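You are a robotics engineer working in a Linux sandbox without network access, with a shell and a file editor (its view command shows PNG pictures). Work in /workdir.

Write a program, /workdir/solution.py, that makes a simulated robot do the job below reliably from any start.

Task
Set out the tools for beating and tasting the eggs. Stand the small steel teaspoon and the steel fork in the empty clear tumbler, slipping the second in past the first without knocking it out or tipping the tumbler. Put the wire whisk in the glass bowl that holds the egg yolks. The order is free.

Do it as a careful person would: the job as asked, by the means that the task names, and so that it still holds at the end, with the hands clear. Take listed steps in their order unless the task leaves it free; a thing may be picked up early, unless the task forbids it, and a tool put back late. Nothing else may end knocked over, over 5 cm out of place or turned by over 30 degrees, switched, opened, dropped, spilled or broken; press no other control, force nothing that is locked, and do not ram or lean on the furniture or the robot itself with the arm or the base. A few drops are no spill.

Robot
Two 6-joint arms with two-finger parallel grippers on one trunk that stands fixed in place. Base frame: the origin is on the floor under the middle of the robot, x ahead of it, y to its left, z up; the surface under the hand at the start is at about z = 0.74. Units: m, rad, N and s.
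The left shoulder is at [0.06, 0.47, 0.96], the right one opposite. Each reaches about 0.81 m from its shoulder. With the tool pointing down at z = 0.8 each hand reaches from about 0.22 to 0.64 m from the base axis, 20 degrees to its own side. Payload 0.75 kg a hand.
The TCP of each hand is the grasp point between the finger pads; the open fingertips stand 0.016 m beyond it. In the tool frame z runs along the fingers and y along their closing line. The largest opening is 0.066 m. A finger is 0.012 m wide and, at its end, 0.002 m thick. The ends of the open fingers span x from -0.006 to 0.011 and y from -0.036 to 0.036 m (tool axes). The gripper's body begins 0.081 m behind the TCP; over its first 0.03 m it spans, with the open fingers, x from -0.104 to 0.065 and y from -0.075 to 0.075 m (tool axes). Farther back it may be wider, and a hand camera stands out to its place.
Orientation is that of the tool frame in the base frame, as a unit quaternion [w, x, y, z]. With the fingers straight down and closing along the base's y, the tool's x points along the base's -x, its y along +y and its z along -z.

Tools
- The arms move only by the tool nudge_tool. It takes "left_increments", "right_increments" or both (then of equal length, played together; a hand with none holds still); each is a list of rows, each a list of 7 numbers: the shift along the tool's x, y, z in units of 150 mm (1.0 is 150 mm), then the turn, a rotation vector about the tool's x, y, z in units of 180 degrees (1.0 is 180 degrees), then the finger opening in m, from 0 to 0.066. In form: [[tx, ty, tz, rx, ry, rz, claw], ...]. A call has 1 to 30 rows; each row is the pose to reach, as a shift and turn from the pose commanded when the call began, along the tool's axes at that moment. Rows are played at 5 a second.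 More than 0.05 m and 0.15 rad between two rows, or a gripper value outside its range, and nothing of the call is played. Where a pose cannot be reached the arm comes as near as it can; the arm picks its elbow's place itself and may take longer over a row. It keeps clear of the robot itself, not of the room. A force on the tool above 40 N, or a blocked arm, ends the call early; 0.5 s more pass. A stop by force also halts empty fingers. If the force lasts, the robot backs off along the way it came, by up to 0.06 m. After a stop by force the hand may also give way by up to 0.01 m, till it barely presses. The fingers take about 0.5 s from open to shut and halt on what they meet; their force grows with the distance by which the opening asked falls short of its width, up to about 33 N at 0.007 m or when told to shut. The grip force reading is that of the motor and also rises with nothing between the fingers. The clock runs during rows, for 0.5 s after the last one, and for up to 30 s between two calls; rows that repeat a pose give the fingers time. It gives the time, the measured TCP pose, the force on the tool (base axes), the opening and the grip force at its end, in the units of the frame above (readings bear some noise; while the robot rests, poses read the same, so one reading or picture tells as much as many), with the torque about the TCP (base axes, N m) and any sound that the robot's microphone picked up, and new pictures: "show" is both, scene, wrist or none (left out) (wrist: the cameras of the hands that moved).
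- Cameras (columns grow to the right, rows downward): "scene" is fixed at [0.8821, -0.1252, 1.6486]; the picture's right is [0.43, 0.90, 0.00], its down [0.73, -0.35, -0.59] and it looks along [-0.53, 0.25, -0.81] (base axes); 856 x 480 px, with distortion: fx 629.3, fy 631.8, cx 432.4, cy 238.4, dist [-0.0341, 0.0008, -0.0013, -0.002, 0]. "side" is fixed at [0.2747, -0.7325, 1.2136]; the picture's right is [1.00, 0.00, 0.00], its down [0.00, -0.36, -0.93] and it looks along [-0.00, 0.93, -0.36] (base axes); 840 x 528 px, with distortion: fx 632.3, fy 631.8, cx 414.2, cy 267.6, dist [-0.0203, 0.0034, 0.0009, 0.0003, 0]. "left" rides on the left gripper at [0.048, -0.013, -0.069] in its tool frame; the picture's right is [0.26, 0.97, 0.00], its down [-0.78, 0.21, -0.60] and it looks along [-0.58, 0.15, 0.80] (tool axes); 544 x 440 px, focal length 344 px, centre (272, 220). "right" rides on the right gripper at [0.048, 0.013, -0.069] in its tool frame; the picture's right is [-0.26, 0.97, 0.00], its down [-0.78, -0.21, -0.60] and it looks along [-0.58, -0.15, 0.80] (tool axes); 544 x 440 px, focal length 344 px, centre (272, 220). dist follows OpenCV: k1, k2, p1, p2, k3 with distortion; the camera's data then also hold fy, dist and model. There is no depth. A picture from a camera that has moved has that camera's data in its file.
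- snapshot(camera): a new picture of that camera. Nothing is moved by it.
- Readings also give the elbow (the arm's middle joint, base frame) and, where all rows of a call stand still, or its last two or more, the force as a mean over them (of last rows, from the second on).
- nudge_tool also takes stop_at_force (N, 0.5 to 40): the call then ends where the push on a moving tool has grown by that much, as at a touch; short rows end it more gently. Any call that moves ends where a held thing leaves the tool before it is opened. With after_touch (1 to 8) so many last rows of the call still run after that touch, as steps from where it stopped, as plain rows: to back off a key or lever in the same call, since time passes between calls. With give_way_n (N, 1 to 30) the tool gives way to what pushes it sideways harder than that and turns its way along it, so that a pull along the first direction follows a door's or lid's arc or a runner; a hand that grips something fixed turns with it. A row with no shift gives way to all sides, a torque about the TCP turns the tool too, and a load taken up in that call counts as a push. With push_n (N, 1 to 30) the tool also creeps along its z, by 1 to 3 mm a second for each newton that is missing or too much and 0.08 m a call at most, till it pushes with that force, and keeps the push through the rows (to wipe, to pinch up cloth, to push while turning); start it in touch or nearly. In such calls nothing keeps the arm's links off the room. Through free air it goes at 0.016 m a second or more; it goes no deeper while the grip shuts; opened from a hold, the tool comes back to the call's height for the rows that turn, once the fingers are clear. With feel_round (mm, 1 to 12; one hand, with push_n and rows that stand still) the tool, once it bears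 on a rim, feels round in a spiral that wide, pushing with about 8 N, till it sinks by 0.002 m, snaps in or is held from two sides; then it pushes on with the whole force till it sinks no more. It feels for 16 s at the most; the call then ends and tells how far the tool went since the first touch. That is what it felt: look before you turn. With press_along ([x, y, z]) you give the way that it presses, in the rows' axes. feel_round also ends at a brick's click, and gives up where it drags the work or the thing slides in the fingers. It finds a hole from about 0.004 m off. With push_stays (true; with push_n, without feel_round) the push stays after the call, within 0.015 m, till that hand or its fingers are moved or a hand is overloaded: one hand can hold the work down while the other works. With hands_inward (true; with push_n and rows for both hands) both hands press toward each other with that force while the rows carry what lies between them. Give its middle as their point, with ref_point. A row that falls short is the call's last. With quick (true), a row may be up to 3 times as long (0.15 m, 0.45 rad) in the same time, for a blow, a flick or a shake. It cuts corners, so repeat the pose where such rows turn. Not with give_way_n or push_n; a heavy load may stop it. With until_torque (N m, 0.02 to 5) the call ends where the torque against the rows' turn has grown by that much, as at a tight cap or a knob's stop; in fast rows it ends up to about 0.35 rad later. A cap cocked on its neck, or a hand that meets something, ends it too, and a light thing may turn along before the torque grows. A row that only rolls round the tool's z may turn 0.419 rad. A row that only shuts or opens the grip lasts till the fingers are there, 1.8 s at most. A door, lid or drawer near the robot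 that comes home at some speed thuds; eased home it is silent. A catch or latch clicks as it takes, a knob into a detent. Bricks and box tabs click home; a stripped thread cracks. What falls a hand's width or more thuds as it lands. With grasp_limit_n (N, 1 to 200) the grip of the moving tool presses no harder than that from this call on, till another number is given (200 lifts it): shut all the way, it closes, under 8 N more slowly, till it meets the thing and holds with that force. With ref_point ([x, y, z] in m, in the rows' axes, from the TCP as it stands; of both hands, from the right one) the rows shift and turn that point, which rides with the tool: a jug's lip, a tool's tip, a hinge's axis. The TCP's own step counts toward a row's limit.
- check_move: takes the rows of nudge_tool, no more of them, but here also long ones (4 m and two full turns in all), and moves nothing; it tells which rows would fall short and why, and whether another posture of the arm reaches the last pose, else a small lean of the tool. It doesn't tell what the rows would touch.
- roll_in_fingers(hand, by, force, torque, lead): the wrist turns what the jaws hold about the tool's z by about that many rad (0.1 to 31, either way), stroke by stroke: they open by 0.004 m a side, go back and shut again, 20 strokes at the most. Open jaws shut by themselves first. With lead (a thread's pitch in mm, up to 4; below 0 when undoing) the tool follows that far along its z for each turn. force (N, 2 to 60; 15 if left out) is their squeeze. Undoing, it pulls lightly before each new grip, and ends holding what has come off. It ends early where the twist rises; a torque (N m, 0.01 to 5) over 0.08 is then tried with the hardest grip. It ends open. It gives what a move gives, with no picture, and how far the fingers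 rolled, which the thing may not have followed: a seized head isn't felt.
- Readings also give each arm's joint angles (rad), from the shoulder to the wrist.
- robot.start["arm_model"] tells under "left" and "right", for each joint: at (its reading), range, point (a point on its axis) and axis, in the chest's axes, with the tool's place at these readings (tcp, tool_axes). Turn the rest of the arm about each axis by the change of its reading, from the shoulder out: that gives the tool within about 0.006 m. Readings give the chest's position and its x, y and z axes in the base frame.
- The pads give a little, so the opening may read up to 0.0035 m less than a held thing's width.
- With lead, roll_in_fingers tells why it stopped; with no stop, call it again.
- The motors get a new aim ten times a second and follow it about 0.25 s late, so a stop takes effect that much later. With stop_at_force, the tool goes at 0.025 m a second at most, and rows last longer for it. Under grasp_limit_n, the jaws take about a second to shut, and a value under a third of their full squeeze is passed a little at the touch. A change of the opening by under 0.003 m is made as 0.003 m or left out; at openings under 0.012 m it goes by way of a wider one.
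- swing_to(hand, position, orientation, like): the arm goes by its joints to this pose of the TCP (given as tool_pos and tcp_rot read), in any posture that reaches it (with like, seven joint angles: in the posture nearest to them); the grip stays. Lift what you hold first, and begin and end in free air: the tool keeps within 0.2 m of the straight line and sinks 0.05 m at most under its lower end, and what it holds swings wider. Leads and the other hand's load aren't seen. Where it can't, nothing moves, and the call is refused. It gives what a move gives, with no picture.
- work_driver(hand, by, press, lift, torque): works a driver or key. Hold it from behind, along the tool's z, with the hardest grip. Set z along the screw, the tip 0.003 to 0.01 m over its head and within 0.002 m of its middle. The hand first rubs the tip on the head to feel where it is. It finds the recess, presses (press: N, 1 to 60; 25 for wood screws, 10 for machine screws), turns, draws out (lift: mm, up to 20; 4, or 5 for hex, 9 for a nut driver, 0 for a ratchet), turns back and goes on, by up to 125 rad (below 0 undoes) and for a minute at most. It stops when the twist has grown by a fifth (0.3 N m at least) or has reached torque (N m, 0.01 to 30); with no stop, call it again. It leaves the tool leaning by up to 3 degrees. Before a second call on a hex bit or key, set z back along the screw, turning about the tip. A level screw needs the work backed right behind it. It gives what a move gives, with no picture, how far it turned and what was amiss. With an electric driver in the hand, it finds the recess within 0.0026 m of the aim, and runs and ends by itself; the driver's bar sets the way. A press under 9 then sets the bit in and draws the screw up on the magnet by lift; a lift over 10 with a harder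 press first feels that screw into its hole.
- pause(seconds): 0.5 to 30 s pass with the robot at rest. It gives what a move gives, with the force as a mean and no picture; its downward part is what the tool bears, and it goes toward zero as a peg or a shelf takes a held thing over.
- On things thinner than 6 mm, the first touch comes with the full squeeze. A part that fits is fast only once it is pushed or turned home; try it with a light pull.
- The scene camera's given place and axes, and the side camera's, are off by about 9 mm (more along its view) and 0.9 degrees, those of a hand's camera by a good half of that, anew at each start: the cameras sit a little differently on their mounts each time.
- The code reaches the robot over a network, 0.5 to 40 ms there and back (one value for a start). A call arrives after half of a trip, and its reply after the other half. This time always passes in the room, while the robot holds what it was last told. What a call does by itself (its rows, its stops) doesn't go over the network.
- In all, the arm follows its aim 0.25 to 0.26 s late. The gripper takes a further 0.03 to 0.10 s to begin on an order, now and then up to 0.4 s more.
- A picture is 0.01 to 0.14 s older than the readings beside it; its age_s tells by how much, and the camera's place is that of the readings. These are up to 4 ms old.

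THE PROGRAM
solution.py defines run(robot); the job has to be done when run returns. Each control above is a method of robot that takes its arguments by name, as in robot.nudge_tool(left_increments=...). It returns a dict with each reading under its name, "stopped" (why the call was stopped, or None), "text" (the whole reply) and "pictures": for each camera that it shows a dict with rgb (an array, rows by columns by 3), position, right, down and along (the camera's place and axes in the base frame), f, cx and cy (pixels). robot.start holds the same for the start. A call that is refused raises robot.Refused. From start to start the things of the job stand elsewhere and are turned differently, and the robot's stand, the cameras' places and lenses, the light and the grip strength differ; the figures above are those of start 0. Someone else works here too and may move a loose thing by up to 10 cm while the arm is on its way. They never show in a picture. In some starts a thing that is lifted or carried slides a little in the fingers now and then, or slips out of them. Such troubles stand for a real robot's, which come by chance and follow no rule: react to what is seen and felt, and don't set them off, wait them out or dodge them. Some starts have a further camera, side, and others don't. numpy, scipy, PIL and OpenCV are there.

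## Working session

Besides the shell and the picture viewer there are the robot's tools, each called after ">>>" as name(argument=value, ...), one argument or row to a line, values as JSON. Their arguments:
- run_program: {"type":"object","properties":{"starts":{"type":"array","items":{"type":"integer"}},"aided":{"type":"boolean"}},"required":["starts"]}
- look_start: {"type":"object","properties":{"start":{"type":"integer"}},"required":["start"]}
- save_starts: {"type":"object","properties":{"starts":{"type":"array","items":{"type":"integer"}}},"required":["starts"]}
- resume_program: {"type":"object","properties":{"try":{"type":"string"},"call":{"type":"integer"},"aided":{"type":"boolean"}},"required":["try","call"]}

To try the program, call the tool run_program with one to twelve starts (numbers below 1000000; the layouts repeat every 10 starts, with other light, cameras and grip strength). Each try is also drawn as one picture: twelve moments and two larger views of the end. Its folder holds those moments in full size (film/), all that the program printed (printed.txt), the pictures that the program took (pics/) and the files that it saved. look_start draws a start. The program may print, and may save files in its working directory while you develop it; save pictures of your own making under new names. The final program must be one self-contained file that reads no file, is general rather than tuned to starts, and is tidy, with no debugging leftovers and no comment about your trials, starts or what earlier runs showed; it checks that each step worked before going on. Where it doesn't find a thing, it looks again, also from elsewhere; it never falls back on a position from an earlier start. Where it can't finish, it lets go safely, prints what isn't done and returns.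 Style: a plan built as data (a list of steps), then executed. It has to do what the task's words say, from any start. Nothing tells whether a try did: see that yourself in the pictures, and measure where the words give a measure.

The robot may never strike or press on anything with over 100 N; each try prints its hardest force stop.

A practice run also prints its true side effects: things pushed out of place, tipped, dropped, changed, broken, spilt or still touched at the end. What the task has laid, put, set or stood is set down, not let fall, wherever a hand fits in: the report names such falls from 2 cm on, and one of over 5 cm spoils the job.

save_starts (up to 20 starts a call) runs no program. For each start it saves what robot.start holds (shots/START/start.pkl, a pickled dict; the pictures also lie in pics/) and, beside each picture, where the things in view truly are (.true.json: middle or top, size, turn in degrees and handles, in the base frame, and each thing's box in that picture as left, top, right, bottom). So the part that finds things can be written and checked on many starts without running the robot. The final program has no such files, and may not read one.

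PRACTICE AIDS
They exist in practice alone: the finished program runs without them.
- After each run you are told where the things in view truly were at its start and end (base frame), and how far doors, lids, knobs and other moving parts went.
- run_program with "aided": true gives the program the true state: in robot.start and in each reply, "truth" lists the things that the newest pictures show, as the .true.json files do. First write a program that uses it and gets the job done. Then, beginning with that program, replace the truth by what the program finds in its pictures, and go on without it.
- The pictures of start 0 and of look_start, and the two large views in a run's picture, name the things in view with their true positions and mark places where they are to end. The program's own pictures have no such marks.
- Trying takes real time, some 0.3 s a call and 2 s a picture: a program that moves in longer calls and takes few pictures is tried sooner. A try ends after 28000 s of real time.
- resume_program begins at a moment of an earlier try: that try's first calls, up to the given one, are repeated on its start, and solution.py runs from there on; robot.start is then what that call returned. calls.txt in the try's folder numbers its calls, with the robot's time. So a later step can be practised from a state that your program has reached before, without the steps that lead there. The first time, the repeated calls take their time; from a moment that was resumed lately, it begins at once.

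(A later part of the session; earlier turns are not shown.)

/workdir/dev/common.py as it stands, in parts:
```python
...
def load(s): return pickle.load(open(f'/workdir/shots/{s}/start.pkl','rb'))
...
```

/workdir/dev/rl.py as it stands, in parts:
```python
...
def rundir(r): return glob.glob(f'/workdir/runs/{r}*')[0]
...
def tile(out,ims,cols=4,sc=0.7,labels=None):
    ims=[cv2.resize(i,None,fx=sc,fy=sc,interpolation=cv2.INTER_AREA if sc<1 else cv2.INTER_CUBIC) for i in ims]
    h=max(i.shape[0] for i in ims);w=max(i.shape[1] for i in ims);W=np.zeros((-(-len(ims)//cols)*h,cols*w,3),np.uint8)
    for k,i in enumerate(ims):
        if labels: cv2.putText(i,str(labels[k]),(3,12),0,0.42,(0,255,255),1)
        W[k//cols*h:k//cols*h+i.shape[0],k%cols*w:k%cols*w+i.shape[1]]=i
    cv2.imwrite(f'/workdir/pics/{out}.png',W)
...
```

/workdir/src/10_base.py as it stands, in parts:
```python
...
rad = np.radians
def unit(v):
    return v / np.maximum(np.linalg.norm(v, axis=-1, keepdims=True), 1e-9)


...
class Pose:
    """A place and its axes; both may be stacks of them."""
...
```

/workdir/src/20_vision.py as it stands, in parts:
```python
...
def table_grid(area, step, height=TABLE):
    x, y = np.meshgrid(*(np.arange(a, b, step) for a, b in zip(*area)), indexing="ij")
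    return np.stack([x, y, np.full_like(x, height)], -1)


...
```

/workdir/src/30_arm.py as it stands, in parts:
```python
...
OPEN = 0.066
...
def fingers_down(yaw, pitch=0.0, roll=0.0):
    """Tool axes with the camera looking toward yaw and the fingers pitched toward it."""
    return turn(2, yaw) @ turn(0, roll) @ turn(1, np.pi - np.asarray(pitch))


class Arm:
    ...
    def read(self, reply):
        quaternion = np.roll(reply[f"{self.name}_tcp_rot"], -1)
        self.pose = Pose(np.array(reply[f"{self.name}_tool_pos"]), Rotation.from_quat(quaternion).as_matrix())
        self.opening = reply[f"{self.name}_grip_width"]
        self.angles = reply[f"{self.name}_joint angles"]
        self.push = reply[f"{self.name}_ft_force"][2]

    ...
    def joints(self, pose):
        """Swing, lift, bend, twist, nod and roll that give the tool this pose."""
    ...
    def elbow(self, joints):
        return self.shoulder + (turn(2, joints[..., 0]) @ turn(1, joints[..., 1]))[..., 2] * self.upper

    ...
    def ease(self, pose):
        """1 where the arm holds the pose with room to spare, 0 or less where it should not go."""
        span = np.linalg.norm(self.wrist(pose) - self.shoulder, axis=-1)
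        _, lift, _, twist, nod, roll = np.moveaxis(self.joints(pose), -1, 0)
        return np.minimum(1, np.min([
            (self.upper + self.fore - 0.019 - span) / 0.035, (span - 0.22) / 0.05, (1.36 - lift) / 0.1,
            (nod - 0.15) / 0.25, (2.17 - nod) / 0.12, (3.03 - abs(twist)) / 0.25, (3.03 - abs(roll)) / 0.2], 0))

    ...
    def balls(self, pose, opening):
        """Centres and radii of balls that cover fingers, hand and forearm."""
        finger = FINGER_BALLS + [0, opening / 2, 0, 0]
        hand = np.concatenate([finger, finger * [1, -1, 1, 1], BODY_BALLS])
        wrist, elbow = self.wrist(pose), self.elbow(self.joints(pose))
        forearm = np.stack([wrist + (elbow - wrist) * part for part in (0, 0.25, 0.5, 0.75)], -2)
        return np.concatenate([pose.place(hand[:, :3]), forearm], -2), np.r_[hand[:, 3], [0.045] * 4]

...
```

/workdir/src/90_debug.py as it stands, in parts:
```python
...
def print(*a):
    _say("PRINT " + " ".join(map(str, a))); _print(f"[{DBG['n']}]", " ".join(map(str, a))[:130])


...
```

```bash
cd /workdir; cat src/50_job.py
```

```text
# ---------------------------------------------------------------- doing it

PARKING = np.array([0.30, 0.52, 1.08])
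CROSSWISE = turn(2, np.pi / 2)
# Places that cover the table between them, in the order in which they are looked at.
LOOKOUTS = [Pose(np.array([x, y, TABLE]), CROSSWISE) for x, y in [
    (0.36, -0.04), (0.35, -0.26), (0.36, 0.12), (0.30, -0.42), (0.46, -0.16),
    (0.29, -0.10), (0.46, -0.38), (0.50, 0.26), (0.32, 0.30), (0.54, 0.04)]]
# The match that leaves no doubt, and the one that will do in a look aimed at the thing.
SURE = {TEASPOON: 0.88, FORK: 0.88, WHISK: 0.8, TUMBLER: 0.85, BOWL: 0.7}
LIKELY = {TEASPOON: 0.76, FORK: 0.78, WHISK: 0.7, TUMBLER: 0.8, BOWL: 0.57}
SEEN_LEANING = {TEASPOON: 0.58, FORK: 0.66, WHISK: 0.69}


class Job:
    def __init__(self, robot):
        self.robot = robot
        self.arms = [Arm(robot, name) for name in ("right", "left")]
        self.table = Table(self.arms)
        self.load = self.entry = self.rim = None
        self.regrasps = Counter()
        self.sought, self.missing = set(UTENSILS + VESSELS), set()

    def done(self, thing):
        return thing in self.table.placed and thing not in self.sought | self.missing

    def loose(self):
        return [thing for thing in UTENSILS if not self.done(thing)]

    # -------- getting about

    def travel(self, arm, goal):
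        arm.play(self.table.route(arm, goal, self.load))

    def parked(self, arm):
        return apart(arm.aim.p, PARKING * [1, arm.side, 1]) < 0.05

    def park(self, arm):
        if not self.parked(arm):
            self.travel(arm, Pose(PARKING * [1, arm.side, 1], fingers_down(0.0)))

    def take_turn(self, arm, goal):
        """Move the other arm out of the way, then this one to the goal with its hand open."""
        for other in self.arms:
            if other is not arm:
                self.park(other)
        arm.claw = OPEN
        self.travel(arm, goal)

    # -------- finding things

    def found(self, thing):
        self.sought.discard(thing)
        self.missing.discard(thing)

    def look_into(self, view, vessel, rim):
        """Strike off the utensils that a hand's picture shows in the vessel."""
        table = self.table
        for thing in table.inside(vessel):
            score, pose = find_leaning(view, thing, vessel, rim, bearing(table.poses[thing].R[:, 0]))
            if score >= SEEN_LEANING[thing]:
                table.poses[thing] = pose + (table.poses[vessel].p - rim)
                self.found(thing)
                view.hide(thing, pose, 0.003)

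    def lying_in(self, view, area):
        for thing in filter(self.done, UTENSILS):
            view.hide(thing, self.table.poses[thing], 0.025)
        return identify(view, self.loose(), area) if self.loose() else {}

    def study(self, view, target=None):
        """What a picture shows, as {thing: (score, pose)}; a vessel's contents count only where it is the target."""
        seen = {}
        for vessel in VESSELS:
            rim, score = find_vessel(view, vessel, WORKTOP)
            if score > 0.55:
                seen[vessel] = score, Pose(rim, CROSSWISE)
                if target and apart(target.p, rim) < 0.15:
                    self.look_into(view, vessel, rim)
        return seen | self.lying_in(view, WORKTOP)

    def from_afar(self):
        """The fixed camera's view, and what it shows, each thing at its proper height."""
        view = View(self.robot.snapshot(camera="scene")["pictures"]["scene"], self.table.offset)
        return view, {thing: (score, Pose(view.at_height(pose.p, TABLE + thing.height), pose.R))
                      for thing, (score, pose) in self.study(view).items()}

    def adopt(self, afar):
        """Map what the fixed camera shows beyond doubt, or where it is known to be.

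        It takes a nearer look to make out the whisk's wires, or what stands in a vessel.
        """
        table = self.table
        for thing, (score, pose) in afar.items():
            if thing not in (WHISK, *table.placed) and (score >= SURE[thing] or table.agrees(thing, pose)):
                table.note(thing, pose)
                table.mapped.add(thing)
                self.found(thing)

    def look_at(self, target):
        """Study the place with the hand that gets at it best; each find is placed by the nearest mapped thing."""
        table = self.table
        options = [(*table.vantage(arm, target), arm) for arm in self.arms]
        merit, vantage, arm = max(options, key=lambda option: option[0] - 0.2 * self.parked(option[2]))
        if merit < 0:
            return {}
        self.take_turn(arm, vantage)
        seen = self.study(arm.look(), target)
        marks = [(pose.p, table.poses[thing].p - pose.p) for thing, (_, pose) in seen.items()
                 if thing in table.mapped and table.agrees(thing, pose, 0.08)]
        for thing, (score, pose) in seen.items():
            error = min([(0.2, np.zeros(3))] + [(apart(mark, pose.p), error) for mark, error in marks],
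                        key=lambda pair: pair[0])[1]
            seen[thing] = score, pose + error
        return seen

    def search(self, hints):
        """Look with the hands at the hints, then at doubtful finds, then all over, till nothing is sought."""
        queue = [(2, *hint) for hint in hints] + [(0, None, lookout) for lookout in LOOKOUTS]
        tried, doubtful = [], []
        while queue and self.sought and len(tried) < 20:
            _, wanted, target = queue.pop(np.argmax([urgency for urgency, _, _ in queue]))
            if wanted and (wanted not in self.sought or any(
                    thing is wanted and apart(place, target.p) < 0.03 for thing, place in tried)):
                continue
            tried.append((wanted, target.p))
            for thing, (score, pose) in self.look_at(target).items():
                aimed_at = thing is wanted and apart(pose.p, target.p) < 0.08
                if score < (LIKELY if aimed_at else SURE)[thing]:
                    queue.append((score - LIKELY[thing] + 0.03, thing, pose))
                    doubtful.append((thing, pose))
                elif thing in self.sought:
                    if thing in self.table.placed or not self.table.agrees(thing, pose):
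                        self.table.note(thing, pose)
                    self.found(thing)
        self.settle_for(doubtful)
        self.missing |= self.sought
        self.sought = set()

    def settle_for(self, doubtful):
        """A utensil that is partly hidden never matches well; three looks that agree will do for it."""
        for thing in self.sought & set(UTENSILS) - set(self.table.placed):
            poses = [pose for seen, pose in doubtful if seen is thing]
            votes = [sum(pose.near(other, 0.025) for other in poses) for pose in poses]
            if max(votes, default=0) >= 3:
                self.table.note(thing, poses[np.argmax(votes)])
                self.found(thing)

    def survey(self):
        """Bring the map up to date, from afar where that will do."""
        for arm in self.arms:
            self.park(arm)
        view, afar = self.from_afar()
        self.table.note_bare_parts(view)
        self.table.mapped = set()
        self.adopt(afar)
        self.search([(thing, pose) for thing, (_, pose) in afar.items()] + list(self.table.poses.items()))
        self.adopt(afar)

    # -------- steps

    def follow(self, arm, thing, pose):
        score, pose = refit(arm.look(), thing, pose)
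        if score < 0.6:
            raise Trouble(f"the {thing.name} is no longer there")
        return pose

    def check_load(self):
        if not self.load.holds():
            raise Trouble(f"the {self.load.thing.name} is not in the {self.load.arm.name} hand")

    def let_go(self):
        self.check_load()
        self.load.arm.set_fingers(self.load.opening)
        self.load = None

    def grasp(self, grip):
        """Take hold of the utensil on the table, looking at it again at each height."""
        arm, thing, table = grip.arm, grip.thing, self.table
        self.take_turn(arm, grip.above(table.poses[thing], *APPROACH[0]))
        found = self.lying_in(arm.look(), around(table.poses[thing].p, 0.17))
        if thing not in found:
            raise Trouble(f"the {thing.name} is no longer there")
        pose = found[thing][1]
        table.align(thing, pose)
        if table.grip_merit(grip, table.poses[thing]) < -0.1 - table.whim:
            raise Trouble(f"the {thing.name} does not lie as expected")
        if apart(arm.aim.p, grip.above(pose, *APPROACH[0]).p) > 0.03:
            self.travel(arm, grip.above(table.poses[thing], *APPROACH[0]))
        if table.merit(arm, grip.above(pose, *APPROACH[1]), OPEN, [thing]) < 0.8:
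            arm.set_fingers(grip.opening)
        for stage in APPROACH[1:]:
            arm.come_down(grip.above(pose, *stage))
            pose = self.follow(arm, thing, pose)
            arm.claw = grip.opening
        goal = grip.above(pose, *APPROACH[-1])
        for _ in range(3):
            if apart(arm.pose.p, goal.p) > 0.003:
                arm.steer(goal + UP * (arm.pose.p[2] - goal.p[2]))
        arm.touch_down(TABLE + grip.tool().p[2], 0.016)
        pose = self.follow(arm, thing, pose)
        if abs((pose.inverse() @ arm.pose).place(UP[None] * FINGERTIP)[0, 1]) > 0.009:
            raise Trouble(f"the {thing.name} is not between the fingers")
        self.load = grip.held_at(pose)
        arm.set_fingers(0.0, grip.sink)
        self.check_load()

    def check_seat(self):
        """A handle that is held askew, by its faces or by its broad end would swivel on the way."""
        arm, thing = self.load.arm, self.load.thing
        if not thing.seat[0] < arm.opening < thing.seat[1] and self.regrasps[thing] < 3:
            self.regrasps[thing] += 1
            self.let_go()
            raise Trouble(f"the {thing.name} sits badly in the fingers")

    def lift(self):
        self.load.arm.lift(0.07)
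        self.check_load()

    def set_down(self, pose):
        grip, arm = self.load, self.load.arm
        tool = pose @ grip.tool()
        self.travel(arm, arm.raised(tool, 0.06))
        self.check_load()
        self.table.note(grip.thing, pose)
        self.table.mapped.add(grip.thing)
        arm.come_down(tool + UP * 0.018)
        arm.touch_down(tool.p[2], 0.035)
        self.let_go()
        arm.lift(0.08)

    def sight(self, grip, vessel):
        """Settle the way in, seeing the vessel from where the hand will work so that the arm's errors cancel."""
        arm, table = grip.arm, self.table
        expected, self.entry = table.best_entry(grip, vessel)
        goal = backed_off(arm, (self.entry.rest + table.poses[vessel].p) @ grip.shut().tool(), vessel)
        self.take_turn(arm, arm.raised(goal, 0.04))
        arm.steer(goal)
        view = arm.look()
        self.rim, score = find_vessel(view, vessel, around(table.poses[vessel].p, 0.08))
        if score < 0.6 or (vessel is BOWL and not shows_yolks(view, self.rim)):
            raise Trouble(f"the {vessel.name} is no longer there")
        table.align(vessel, Pose(self.rim, CROSSWISE))
        self.look_into(view, vessel, self.rim)
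        if table.entry_merit(grip, vessel, self.entry) < min(expected - 0.2, 0.3):
            raise Trouble(f"the way into the {vessel.name} is not as expected")

    def tool_at(self, depth):
        return (self.entry.at(depth) + self.rim) @ self.load.tool()

    def check_vessel(self, vessel, views, least):
        """The vessel's rim, made sure of again while the hand holds something over it."""
        if near := vessel is TUMBLER and rim_past_fingers(views, self.rim):
            rim, score = near
            moved = score < least
        else:
            rim, (score, pose) = self.rim, self.from_afar()[1].get(vessel, (0, None))
            moved = vessel in self.table.mapped and score >= SURE[vessel] and not self.table.agrees(vessel, pose, 0.025)
        if moved:
            raise Trouble(f"the {vessel.name} is no longer there")
        return rim

    def bring(self, vessel):
        """Carry the utensil over the vessel's mouth and line it up as it now sits in the fingers."""
        arm, thing, table = self.load.arm, self.load.thing, self.table
        table.placed[thing], table.poses[thing] = vessel, self.entry.rest + table.poses[vessel].p
        self.travel(arm, arm.raised(self.tool_at(0), 0.045))
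        views = [arm.look()]
        arm.steer(self.tool_at(0))
        views.append(arm.look())
        self.check_load()
        self.rim = self.check_vessel(vessel, views, 0.6)
        self.load = self.load.held_at(find_held(views, thing, arm.pose @ self.load.tool().inverse()))
        if table.entry_merit(self.load, vessel, self.entry) < -0.5:
            raise Trouble(f"the {thing.name} sits badly in the fingers")
        for _ in range(2):
            if apart(arm.pose.p, self.tool_at(0).p) > 0.004 or arm.pose.angle_to(self.tool_at(0)) > rad(4):
                arm.steer(self.tool_at(0))

    def lower(self, vessel):
        """Ease the utensil down to the vessel's floor; if that fails, draw it straight out again."""
        arm, thing = self.load.arm, self.load.thing
        try:
            before, free_lag = arm.look(), 0.011
            for depth in (0.2, 0.4, 0.6, 0.75, 0.9, 1):
                arm.steer(self.tool_at(depth), 0.008)
                self.check_load()
                if arm.lag() > free_lag + 0.005:
                    arm.stop_pressing()
                    break
                free_lag = max(arm.lag(), 0.006)
                if depth == 0.4:
                    self.check_vessel(vessel, [before, arm.look()], 0.45)
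            if arm.pose.p[2] > self.tool_at(1).p[2] + 0.02:
                raise Trouble(f"something holds the {thing.name} up")
        except Trouble:
            arm.line(arm.aim + UP * (self.tool_at(0).p[2] + 0.03 - arm.aim.p[2]), 0.012)
            raise

    def release(self, vessel):
        """Let go, back off and see that the vessel holds all that it should."""
        arm, table = self.load.arm, self.table
        self.let_go()
        self.sought |= set(table.inside(vessel))
        arm.steer(backed_off(arm, arm.pose, vessel))
        arm.set_fingers(OPEN)
        view = arm.look()
        rim, score = find_vessel(view, vessel, around(self.rim, 0.04))
        if score > 0.55:
            self.look_into(view, vessel, rim)
        if self.sought:
            raise Trouble(f"it is not clear what the {vessel.name} holds")

    # -------- planning and mending

    def plan(self, thing, vessel):
        """The steps that bring the utensil into the vessel, by way of a handier spot if need be."""
        table = self.table
        if self.missing & {thing, vessel}:
            raise Trouble(f"the {thing.name} or the {vessel.name} is nowhere to be seen")
        steps = []
        merit, grip = table.direct(thing, vessel, table.poses[thing])
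        if merit < 0.45:
            better, carrying, spot = table.stopover(thing, vessel, table.carrying_grips(thing))
            if better > merit + 0.12 or merit < 0.1:
                steps = [(self.grasp, carrying), (self.lift,), (self.set_down, spot)]
                merit, grip = table.direct(thing, vessel, spot)
                merit = min(merit, better)
        if merit < 0.1 - table.whim:
            raise Trouble(f"no hand gets at the {thing.name}")
        return steps + [(self.sight, grip, vessel), (self.grasp, grip), (self.check_seat,), (self.lift,),
                        (self.bring, vessel), (self.lower, vessel), (self.release, vessel)]

    def note_loss(self):
        """What has slipped out of the hand lies about there, unless it was over its vessel."""
        grip, self.load = self.load, None
        pose = grip.arm.pose @ grip.tool().inverse()
        if apart(pose.p, self.table.poses[dict(GOALS)[grip.thing]].p) > 0.12:
            self.table.note(grip.thing, lying(np.r_[pose.p, bearing(pose.R[:, 0])]))
        grip.arm.set_fingers(grip.opening)

    def free_hands(self):
        """Lift both hands off the table, and lay down what one of them still holds."""
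        if self.load and not self.load.holds():
            self.note_loss()
        for arm in self.arms:
            if arm.pose.p[2] < TABLE + 0.06:
                arm.lift(0.09)
            if arm.adrift:
                arm.fix_aim()
        if self.load:
            thing = self.load.thing
            self.adopt(self.from_afar()[1])
            self.set_down(self.table.stopover(thing, dict(GOALS)[thing], [(1.0, self.load)])[2])

    def attempt(self, thing, vessel):
        self.free_hands()
        self.sought |= self.missing & {thing, vessel}
        self.survey()
        if not self.done(thing):
            for step, *arguments in self.plan(thing, vessel):
                step(*arguments)

    def finish(self):
        for _ in range(3):
            with suppress(Trouble, self.robot.Refused):
                self.free_hands()
                for arm in self.arms:
                    self.park(arm)
                return


GOALS = [(TEASPOON, TUMBLER), (FORK, TUMBLER), (WHISK, BOWL)]
ATTEMPTS = 10


def run(robot):
    job, failures = Job(robot), Counter()
    while todo := [goal for goal in GOALS if not job.done(goal[0]) and failures[goal] < ATTEMPTS]:
        goal = min(todo, key=lambda goal: failures[goal] // 5)
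        job.table.whim = min(0.1 * failures[goal], 0.4)
        try:
            job.attempt(*goal)
        except (Trouble, robot.Refused) as trouble:
            print(f"{goal[0].name}: {trouble}")
            failures[goal] += 1
            job.sought |= set(goal)
    job.finish()
    for thing, vessel in GOALS:
        if not job.done(thing):
            print(f"Not done: the {thing.name} was not seen in the {vessel.name}.")
```

```bash
cd /workdir; cat dev/s3.py; cat dev/rl.py; ls; ls runs* 2>/dev/null | tail -5; cat src/90_debug.py
```

```text
exec(open('/workdir/dev/rl.py').read())
ims=[];L=[]
for r in sys.argv[1:]:
    s=[s for s in shots(r) if s['cam']=='scene' and s['stack']][0];v=view(s);T=Table([]);T.note_bare_parts(v)
    G=table_grid(WORKTOP,0.003);uv=v.project(G);im=cv2.remap(v.bgr,np.float32(uv),None,cv2.INTER_LINEAR)
    im=np.uint8(np.clip(im*(190/np.percentile(im,90)),0,255))
    c,_=cv2.findContours(np.uint8(T.room(G)>0.003),cv2.RETR_LIST,cv2.CHAIN_APPROX_NONE);cv2.drawContours(im,c,-1,(0,0,255),1)
    ims.append(im);L.append(r[9:])
tile('m1',ims,4,1.0,L)
import sys,time,pickle,types,glob,os;sys.path.insert(0,'/workdir/dev')
exec(''.join(open('/workdir/src/'+f).read() for f in('10_base.py','20_vision.py','30_arm.py','40_plan.py')))
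np.set_printoptions(precision=3,suppress=True,linewidth=170)
TH={t.name:t for t in(TEASPOON,FORK,WHISK)}
def rundir(r): return glob.glob(f'/workdir/runs/{r}*')[0]
def shots(r):
    d=rundir(r);S=pickle.load(open(d+'/data.pkl','rb'))['shots']
    for cam in('left','right','scene','side'):
        F=sorted(glob.glob(f'{d}/pics/*_{cam}.png'),key=lambda f:int(os.path.basename(f).split('_')[0]));C=[s for s in S if s['cam']==cam]
        if len(F)!=len(C): print('mismatch',d,cam,len(F),len(C))
        for s,f in zip(C,F): s['file']=f;s['run']=os.path.basename(d)
        M=[s['mount'] for s in C if s['mount'] is not None]
        for s in C:
            if s['mount'] is None: s['mount']=M[-1] if M else np.zeros(3)
    return S
def shot(r,n,cam=None): return min((s for s in shots(r) if cam is None or s['cam']==cam),key=lambda s:abs(s['n']-n-0.1))
def view(s):
    pic=dict(s['pic'],rgb=cv2.imread(s['file'])[...,::-1].copy())
    if s['p'] is None: v=View(pic)
    else:
        T=Pose(np.array(s['p']),Rotation.from_quat(np.roll(s['q'],-1)).as_matrix());v=View(pic,T.R@s['mount'],T,s['w'])
    v.bgr=pic['rgb'][...,::-1].copy();return v
def draw(v,thing,pose,col=(0,255,0),im=None):
    im=v.bgr if im is None else im
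    m,st,h=sections(v,thing,Pose(pose.p[None],pose.R[None]))
    for k in(-1,1):
        for u in (m+k*h[...,None]*st)[0,:SECTIONS]: cv2.circle(im,tuple(np.round(u).astype(int)),1,col,-1)
    return im
def ring(v,rim,r,col=(255,0,255)):
    for u in v.project(rim+CIRCLE*r): cv2.circle(v.bgr,tuple(np.round(u).astype(int)),1,col,-1)
def tile(out,ims,cols=4,sc=0.7,labels=None):
    ims=[cv2.resize(i,None,fx=sc,fy=sc,interpolation=cv2.INTER_AREA if sc<1 else cv2.INTER_CUBIC) for i in ims]
    h=max(i.shape[0] for i in ims);w=max(i.shape[1] for i in ims);W=np.zeros((-(-len(ims)//cols)*h,cols*w,3),np.uint8)
    for k,i in enumerate(ims):
        if labels: cv2.putText(i,str(labels[k]),(3,12),0,0.42,(0,255,255),1)
        W[k//cols*h:k//cols*h+i.shape[0],k%cols*w:k%cols*w+i.shape[1]]=i
    cv2.imwrite(f'/workdir/pics/{out}.png',W)
def true_lying(s,name):
    t=s['truth'][name];return lying(np.r_[t['centre'][:2],TABLE,rad(t['yaw'])])
__pycache__
build.sh
data
dev
pics
runs
shots
show_truth.py
solution.py
src
start0
025_start45
025_start46
025_start47
025_start48
025_start49

# ======== DEV ONLY ========
import pickle, time, traceback
np.set_printoptions(precision=3, suppress=True, linewidth=200)
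DBG = dict(n=0, t=0.0, truth={}, shots=[], stack=[], job=None, calls=[], log=[])


def _f(x):
    if isinstance(x, Pose):
        if x.p.ndim > 1: return "poses"
        return f"<{x.p} yaw{np.degrees(bearing(x.R[:, 0])):.0f} sl{np.degrees(np.arcsin(x.R[2, 0])):.0f}>"
    if isinstance(x, (Utensil, Vessel, Arm)): return x.name
    if isinstance(x, Grip): return f"G({x.arm.name} {x.thing.name} s={x.along:.3f} a={np.degrees(x.pitch):.0f} r={np.degrees(x.roll):.0f} k={np.degrees(x.skew):.0f})"
    if isinstance(x, Entry): return f"E(az{np.degrees(bearing(x.rest.R[:, 0])):.0f})"
    if isinstance(x, View): return "V"
    if isinstance(x, set): return '{' + ','.join(_f(v) for v in x) + '}'
    if isinstance(x, dict): return "{" + ", ".join(f"{_f(k)}:{_f(v)}" for k, v in x.items()) + "}"
    if isinstance(x, (list, tuple)): return "(" + ", ".join(_f(v) for v in x[:4]) + ")"
    if isinstance(x, (float, np.floating)): return f"{x:.3f}"
    if isinstance(x, np.ndarray): return str(x.ravel()[:6])
    return str(x)[:60]


def _say(s):
    DBG['log'].append(f"[{DBG['n']} {DBG['t']:.0f}s] " + " " * len(DBG['stack']) + s)


_print = print
def print(*a):
    _say("PRINT " + " ".join(map(str, a))); _print(f"[{DBG['n']}]", " ".join(map(str, a))[:130])


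def _trace(owner, name, enter=False):
    fn = owner[name] if isinstance(owner, dict) else getattr(owner, name, None)
    if fn is None: return
    def wrapper(*a, **k):
        args = ", ".join(_f(v) for v in a if not isinstance(v, (Job, Table, View)))
        if enter:
            _say(f"{name}({args})"); DBG['stack'].append(name)
        t0 = time.process_time()
        try:
            r = fn(*a, **k)
        finally:
            if enter: DBG['stack'].pop()
        if not enter: _say(f"{name}({args[:70]}) -> {_f(r)} [{time.process_time() - t0:.1f}s]")
        elif r is not None: _say(f"{name} -> {_f(r)}")
        return r
    if isinstance(owner, dict): owner[name] = wrapper
    else: setattr(owner, name, wrapper)


class _Robot:
    def __init__(s, robot):
        s._r = robot; s.start = robot.start; s.Refused = robot.Refused; s._note(robot.start, None)
    def _note(s, r, what):
        DBG['t'] = r.get('time', DBG['t'])
        t = r.get('truth')
        if isinstance(t, dict): t = t.get('things', t)
        for x in t or []:
            if 'centre' in x and x['name'] in ('teaspoon', 'fork', 'whisk', 'tumbler', 'glass bowl'):
                old = DBG['truth'].get(x['name'])
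                if old is None or np.linalg.norm(np.subtract(old['centre'], x['centre'])) > 0.0025 or abs(old.get('tilt', 0) - x.get('tilt', 0)) > 2:
                    _say(f"   TRUE {x['name']} {x['centre']} yaw {x.get('yaw')} tilt {x.get('tilt')}")
                    DBG['truth'][x['name']] = x
        DBG['calls'].append(dict(n=DBG['n'], stack=list(DBG['stack']), **{k: v for k, v in r.items() if k not in ('pictures', 'truth', 'text', 'arm_model')}))
        if any(w in r.get('text', '') for w in ('sound', 'heard', 'thud', 'microphone')):
            _say("   SOUND " + " | ".join(l for l in r['text'].splitlines() if any(w in l for w in ('sound', 'heard', 'thud', 'microphone')))[:200])
        job = DBG['job']
        for cam, pic in (r.get('pictures') or {}).items():
            arm = {a.name: a for a in job.arms}.get(cam) if job else None
            load = job.load if job else None
            DBG['shots'].append(dict(n=DBG['n'], cam=cam, pic={k: v for k, v in pic.items() if k != 'rgb'}, stack=list(DBG['stack']),
                p=r.get(f'{cam}_tool_pos'), q=r.get(f'{cam}_tcp_rot'), w=r.get(f'{cam}_grip_width'), mount=arm.mount if arm else None,
                load=load and (load.arm.name, load.thing.name, load.along, load.pitch), truth=dict(DBG['truth']),
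                rim=job and job.rim, offset=job and job.table.offset, poses=job and {k.name: (v.p, v.R) for k, v in job.table.poses.items()}))
    def __getattr__(s, name):
        fn = getattr(s._r, name)
        def call(**k):
            r = fn(**k); DBG['n'] += 1; s._note(r, name)
            if r.get('stopped'): _say(f"   STOPPED {r['stopped']}")
            if 'out of reach' in r.get('text', ''): _say('   SHORT ' + [l for l in r['text'].splitlines() if 'out of reach' in l][0][:200])
            return r
        return call


def _arm_trace(name):
    fn = getattr(Arm, name)
    def wrapper(self, *a, **k):
        r = fn(self, *a, **k)
        extra = f" err {(self.pose.p - a[0].p) * 1000} {np.degrees(self.pose.angle_to(a[0])):.1f}deg" if name == 'steer' else f" {_f(a)}"
        _say(f"{self.name}.{name} p={self.pose.p} lag={((self.pose.p - self.aim.p) * 1000).round()} w={self.opening} F={DBG['calls'][-1].get(self.name + '_ft_force')}{extra}")
        return r
    setattr(Arm, name, wrapper)


for _n in ('steer', 'touch_down', 'set_fingers', 'fix_aim'): _arm_trace(_n)
for _n in ('identify', 'refit', 'find_vessel', 'shows_yolks', 'rim_past_fingers', 'find_leaning'):
    if _n in globals(): _trace(globals(), _n)
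_trace(View, 'mount_error'); _trace(Grip, 'held_at')
for _n in ('direct', 'stopover'): _trace(Table, _n)
_al = Table.align
def _align(self, thing, pose):
    r = _al(self, thing, pose); _say(f"align {thing.name} {r} offset {(self.offset * 1000).round()}"); return r
Table.align = _align
_be = Table.best_entry
def _best_entry(self, grip, vessel):
    r = _be(self, grip, vessel)
    if DBG['stack'][-1:] == ['sight']: _say(f"best_entry -> {_f(r)}")
    return r
Table.best_entry = _best_entry
for _n in ('survey', 'look_at', 'grasp', 'set_down', 'sight', 'bring', 'lower', 'release', 'attempt', 'travel'): _trace(Job, _n, True)
_init = Job.__init__
def _job_init(self, robot):
    _init(self, robot); DBG['job'] = self
Job.__init__ = _job_init
_run = run
def run(robot):
    try:
        _run(_Robot(robot))
    except Exception:
        _print(traceback.format_exc()[-900:])
    finally:
        pickle.dump(dict(shots=DBG['shots'], calls=DBG['calls']), open('data.pkl', 'wb'))
        open('trace.txt', 'w').write("\n".join(DBG['log']) + "\n")
        _print(f"END calls={DBG['n']} t={DBG['t']:.0f} cpu={time.process_time():.0f}")
```

View /workdir/pics/m1.png

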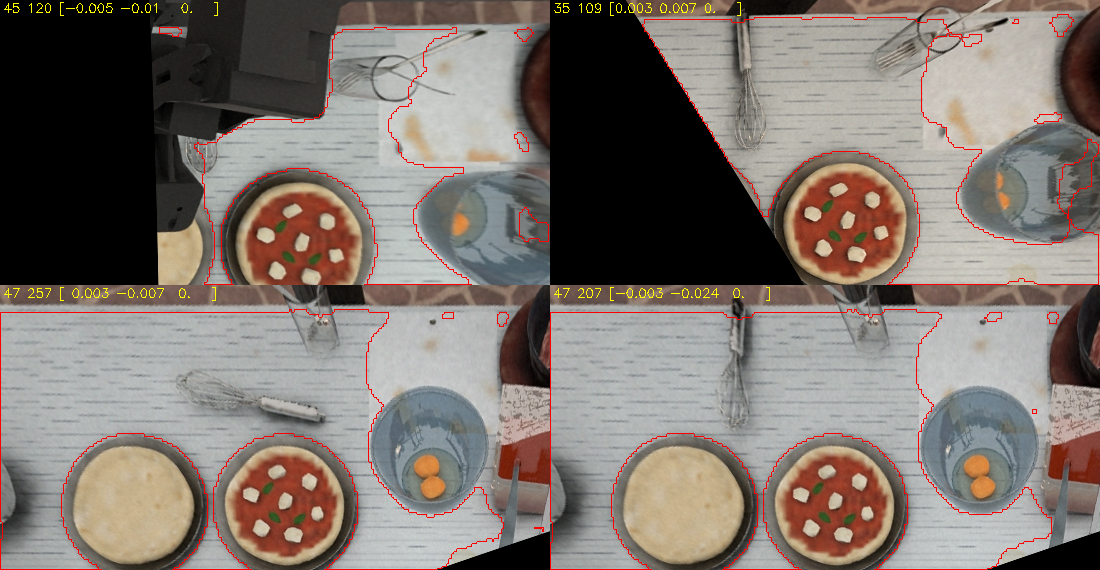

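```bash
cd /workdir; export OMP_NUM_THREADS=1; cat > dev/p1.py <<'E'
exec(open('/workdir/dev/rl.py').read())
seen={}
for d in sorted(glob.glob('/workdir/runs/0*')):
    n=int(d.split('start')[1].split('_')[0])
    if n in seen or not os.path.exists(d+'/data.pkl'): continue
    try: S=pickle.load(open(d+'/data.pkl','rb'))['shots']
    except Exception as e: continue
    s=[s for s in S if s['cam']=='scene']
    if s: seen[n]=s[0]['pic']
for n in range(20):
    if n not in seen: seen[n]=pickle.load(open(f'/workdir/shots/{n}/start.pkl','rb'))['pictures']['scene']
for n in sorted(seen): p=seen[n];print(n,np.array(p['position']),np.array(p['along']),round(p['f']))
pickle.dump({n:{k:v for k,v in p.items() if k!='rgb'} for n,p in seen.items()},open('/workdir/data/cams.pkl','wb'))
E
python3 dev/p1.py; python3 - <<'E'
import pickle,numpy as np
s=pickle.load(open('/workdir/shots/0/start.pkl','rb'))
for n in('left','right'): print(n, s['arm_model'][n]['range'])
E
```

```text
left [[-3.05433, 3.05433], [-1.81514, 1.22173], [0.0, 0.0], [0.03491, 3.10669], [-3.05433, 3.05433], [-1.8326, 2.19911], [-3.05433, 3.05433]]
right [[-3.05433, 3.05433], [-1.81514, 1.22173], [0.0, 0.0], [0.03491, 3.10669], [-3.05433, 3.05433], [-1.8326, 2.19911], [-3.05433, 3.05433]]Traceback (most recent call last):
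  File "/workdir/dev/p1.py", line 8, in <module>
    s=[s for s in S if s['cam']=='scene']
                       ~^^^^^^^
KeyError: 'cam'
```

```bash
cd /workdir; export OMP_NUM_THREADS=1; sed -i "s/s\['cam'\]=='scene'/s.get('cam')=='scene'/" dev/p1.py; python3 dev/p1.py
```

```text
0 [ 0.882 -0.125  1.649] [-0.534  0.254 -0.806] 629
1 [ 1.116 -0.114  1.577] [-0.723  0.081 -0.686] 629
2 [ 0.929 -0.549  1.587] [-0.549  0.525 -0.649] 629
3 [1.152 0.248 1.459] [-0.77  -0.162 -0.618] 556
4 [ 1.057 -0.399  1.467] [-0.692  0.446 -0.568] 629
5 [ 0.805 -0.352  1.617] [-0.465  0.427 -0.776] 596
6 [ 0.589 -0.573  1.539] [-0.291  0.651 -0.701] 560
7 [0.977 0.075 1.614] [-0.634  0.021 -0.773] 557
8 [ 0.995 -0.569  1.567] [-0.53   0.522 -0.668] 571
9 [ 0.897 -0.206  1.761] [-0.55   0.23  -0.803] 629
10 [0.825 0.739 1.404] [-0.446 -0.646 -0.62 ] 485
11 [ 1.02  -0.359  1.626] [-0.642  0.33  -0.692] 629
12 [ 0.905 -0.215  1.759] [-0.56   0.233 -0.795] 629
13 [1.097 0.004 1.576] [-0.727  0.085 -0.681] 629
14 [ 0.624 -0.722  1.522] [-0.326  0.709 -0.626] 607
15 [1.063 0.031 1.524] [-0.728  0.084 -0.68 ] 623
16 [ 0.601 -0.871  1.737] [-0.216  0.722 -0.657] 629
17 [ 1.448 -0.015  1.576] [-0.841  0.095 -0.533] 629
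18 [0.899 0.363 1.703] [-0.404 -0.303 -0.863] 454
19 [ 0.393 -0.866  1.507] [-0.1    0.773 -0.626] 491
20 [ 0.89  -0.273  1.573] [-0.551  0.398 -0.734] 629
22 [1.22  0.972 2.061] [-0.491 -0.526 -0.694] 629
23 [1.13  0.271 1.482] [-0.743 -0.189 -0.643] 536
25 [ 0.703 -0.522  1.543] [-0.389  0.595 -0.704] 570
26 [ 0.838 -0.337  1.603] [-0.495  0.418 -0.762] 604
27 [ 1.036 -0.208  1.49 ] [-0.683  0.35  -0.641] 629
28 [ 1.111 -0.126  1.653] [-0.672  0.124 -0.73 ] 629
29 [ 1.154 -0.378  1.422] [-0.776  0.386 -0.498] 629
31 [ 0.801 -0.455  1.727] [-0.389  0.42  -0.82 ] 558
32 [ 1.101 -0.451  1.47 ] [-0.724  0.444 -0.528] 629
33 [ 1.348 -0.101  1.812] [-0.735  0.14  -0.664] 629
34 [ 0.934 -0.604  1.419] [-0.586  0.619 -0.523] 629
35 [ 0.744 -0.614  1.405] [-0.439  0.702 -0.561] 590
36 [ 0.602 -0.671  1.404] [-0.315  0.769 -0.556] 571
37 [ 1.012 -0.415  1.91 ] [-0.49   0.372 -0.788] 629
38 [1.113 0.141 1.626] [-0.624 -0.155 -0.766] 545
40 [0.8   0.563 1.596] [-0.409 -0.453 -0.792] 421
41 [ 1.026 -0.57   1.491] [-0.628  0.519 -0.58 ] 629
42 [ 1.056 -0.655  1.921] [-0.498  0.479 -0.723] 629
43 [ 0.878 -0.174  1.741] [-0.534  0.246 -0.809] 629
44 [ 0.646 -0.665  1.577] [-0.341  0.655 -0.674] 608
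45 [ 0.316 -0.66   1.473] [-0.033  0.779 -0.627] 524
46 [ 0.986 -0.175  1.56 ] [-0.641  0.288 -0.712] 629
47 [1.091 0.312 1.412] [-0.74  -0.262 -0.619] 518
48 [ 1.044 -0.44   1.612] [-0.58   0.42  -0.698] 622
49 [0.736 0.427 1.732] [-0.357 -0.342 -0.869] 408
```

```bash
cd /workdir; export OMP_NUM_THREADS=1; cat > dev/p2.py <<'E'
exec(open('/workdir/dev/rl.py').read())
C=pickle.load(open('/workdir/data/cams.pkl','rb'))
st=pickle.load(open('/workdir/shots/0/start.pkl','rb'))
arms=[Arm(types.SimpleNamespace(start=st),n) for n in('right','left')]
G=table_grid([(0.2,-0.5),(0.56,0.36)],0.01).reshape(-1,3)
def hidden(arm,pose,eye):
    c,r=arm.balls(pose,OPEN);e=arm.elbow(arm.joints(pose))
    c=np.r_[c,[e+(arm.shoulder-e)*k for k in(0,.25,.5,.75)]];r=np.r_[r+0.015,[0.06]*4]
    d=unit(G-eye);off=np.linalg.norm(np.cross(d[:,None],c-eye),axis=-1)
    return (off<r).any(1).mean()
for x,y,z,yaw in [(0.30,0.52,1.08,0),(0.22,0.55,1.08,0),(0.2,0.6,1.08,45),(0.16,0.62,1.08,60),(0.12,0.66,1.08,75),(0.18,0.58,1.04,45),(0.2,0.52,1.08,0),(0.2,0.56,1.1,90),(0.16,0.6,1.08,90)]:
    out=[]
    for a in arms:
        P=Pose(np.array([x,y*a.side,z]),fingers_down(rad(yaw)*a.side))
        h={n:hidden(a,P,np.array(c['position'])) for n,c in C.items()}
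        out.append(f"{a.name} ease {a.ease(P):.2f} elbow {a.elbow(a.joints(P))} "+' '.join(f'{n}:{v:.2f}' for n,v in h.items() if v>0.005))
    print((x,y,z,yaw),*out,sep='\n   ')
E
python3 dev/p2.py
```

```text
(0.3, 0.52, 1.08, 0)
   right ease 1.00 elbow [ 0.007 -0.459  1.261] 6:0.01 45:0.66 16:0.05 19:0.39
   left ease 1.00 elbow [0.007 0.459 1.261] 
(0.22, 0.55, 1.08, 0)
   right ease 1.00 elbow [-0.046 -0.417  1.242] 45:0.16 19:0.07
   left ease 1.00 elbow [-0.046  0.417  1.242] 
(0.2, 0.6, 1.08, 45)
   right ease 1.00 elbow [-0.019 -0.397  1.247] 45:0.01
   left ease 1.00 elbow [-0.018  0.397  1.247] 
(0.16, 0.62, 1.08, 60)
   right ease 1.00 elbow [-0.005 -0.372  1.243] 
   left ease 1.00 elbow [-0.005  0.372  1.243] 
(0.12, 0.66, 1.08, 75)
   right ease 1.00 elbow [ 0.03  -0.375  1.249] 
   left ease 1.00 elbow [0.03  0.375 1.249] 
(0.18, 0.58, 1.04, 45)
   right ease 1.00 elbow [-0.041 -0.378  1.233] 
   left ease 1.00 elbow [-0.041  0.377  1.234] 
(0.2, 0.52, 1.08, 0)
   right ease 1.00 elbow [-0.078 -0.421  1.228] 45:0.12 19:0.02
   left ease 1.00 elbow [-0.078  0.42   1.228] 
(0.2, 0.56, 1.1, 90)
   right ease 1.00 elbow [-0.047 -0.401  1.238] 45:0.03
   left ease 1.00 elbow [-0.047  0.401  1.238] 
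(0.16, 0.6, 1.08, 90)
   right ease 1.00 elbow [-0.021 -0.365  1.236] 
   left ease 1.00 elbow [-0.021  0.365  1.236] 
```

```bash
cd /workdir; rm -f pics/m1.png; python3 - <<'E'
exec(open('/workdir/dev/rl.py').read())
ims=[];L=[]
for n in (10,16,17,18,19,14):
    ims.append(cv2.imread(glob.glob(f'/workdir/shots/{n}/pics/*scene.png')[0]));L.append(n)
for r in('024_start33','025_start45','025_start49'):
    ims.append(cv2.imread(sorted(glob.glob(rundir(r)+'/pics/*scene.png'))[1]));L.append(r)
tile('m1',ims,3,0.55,L)
E
```

```text
(no output)
```

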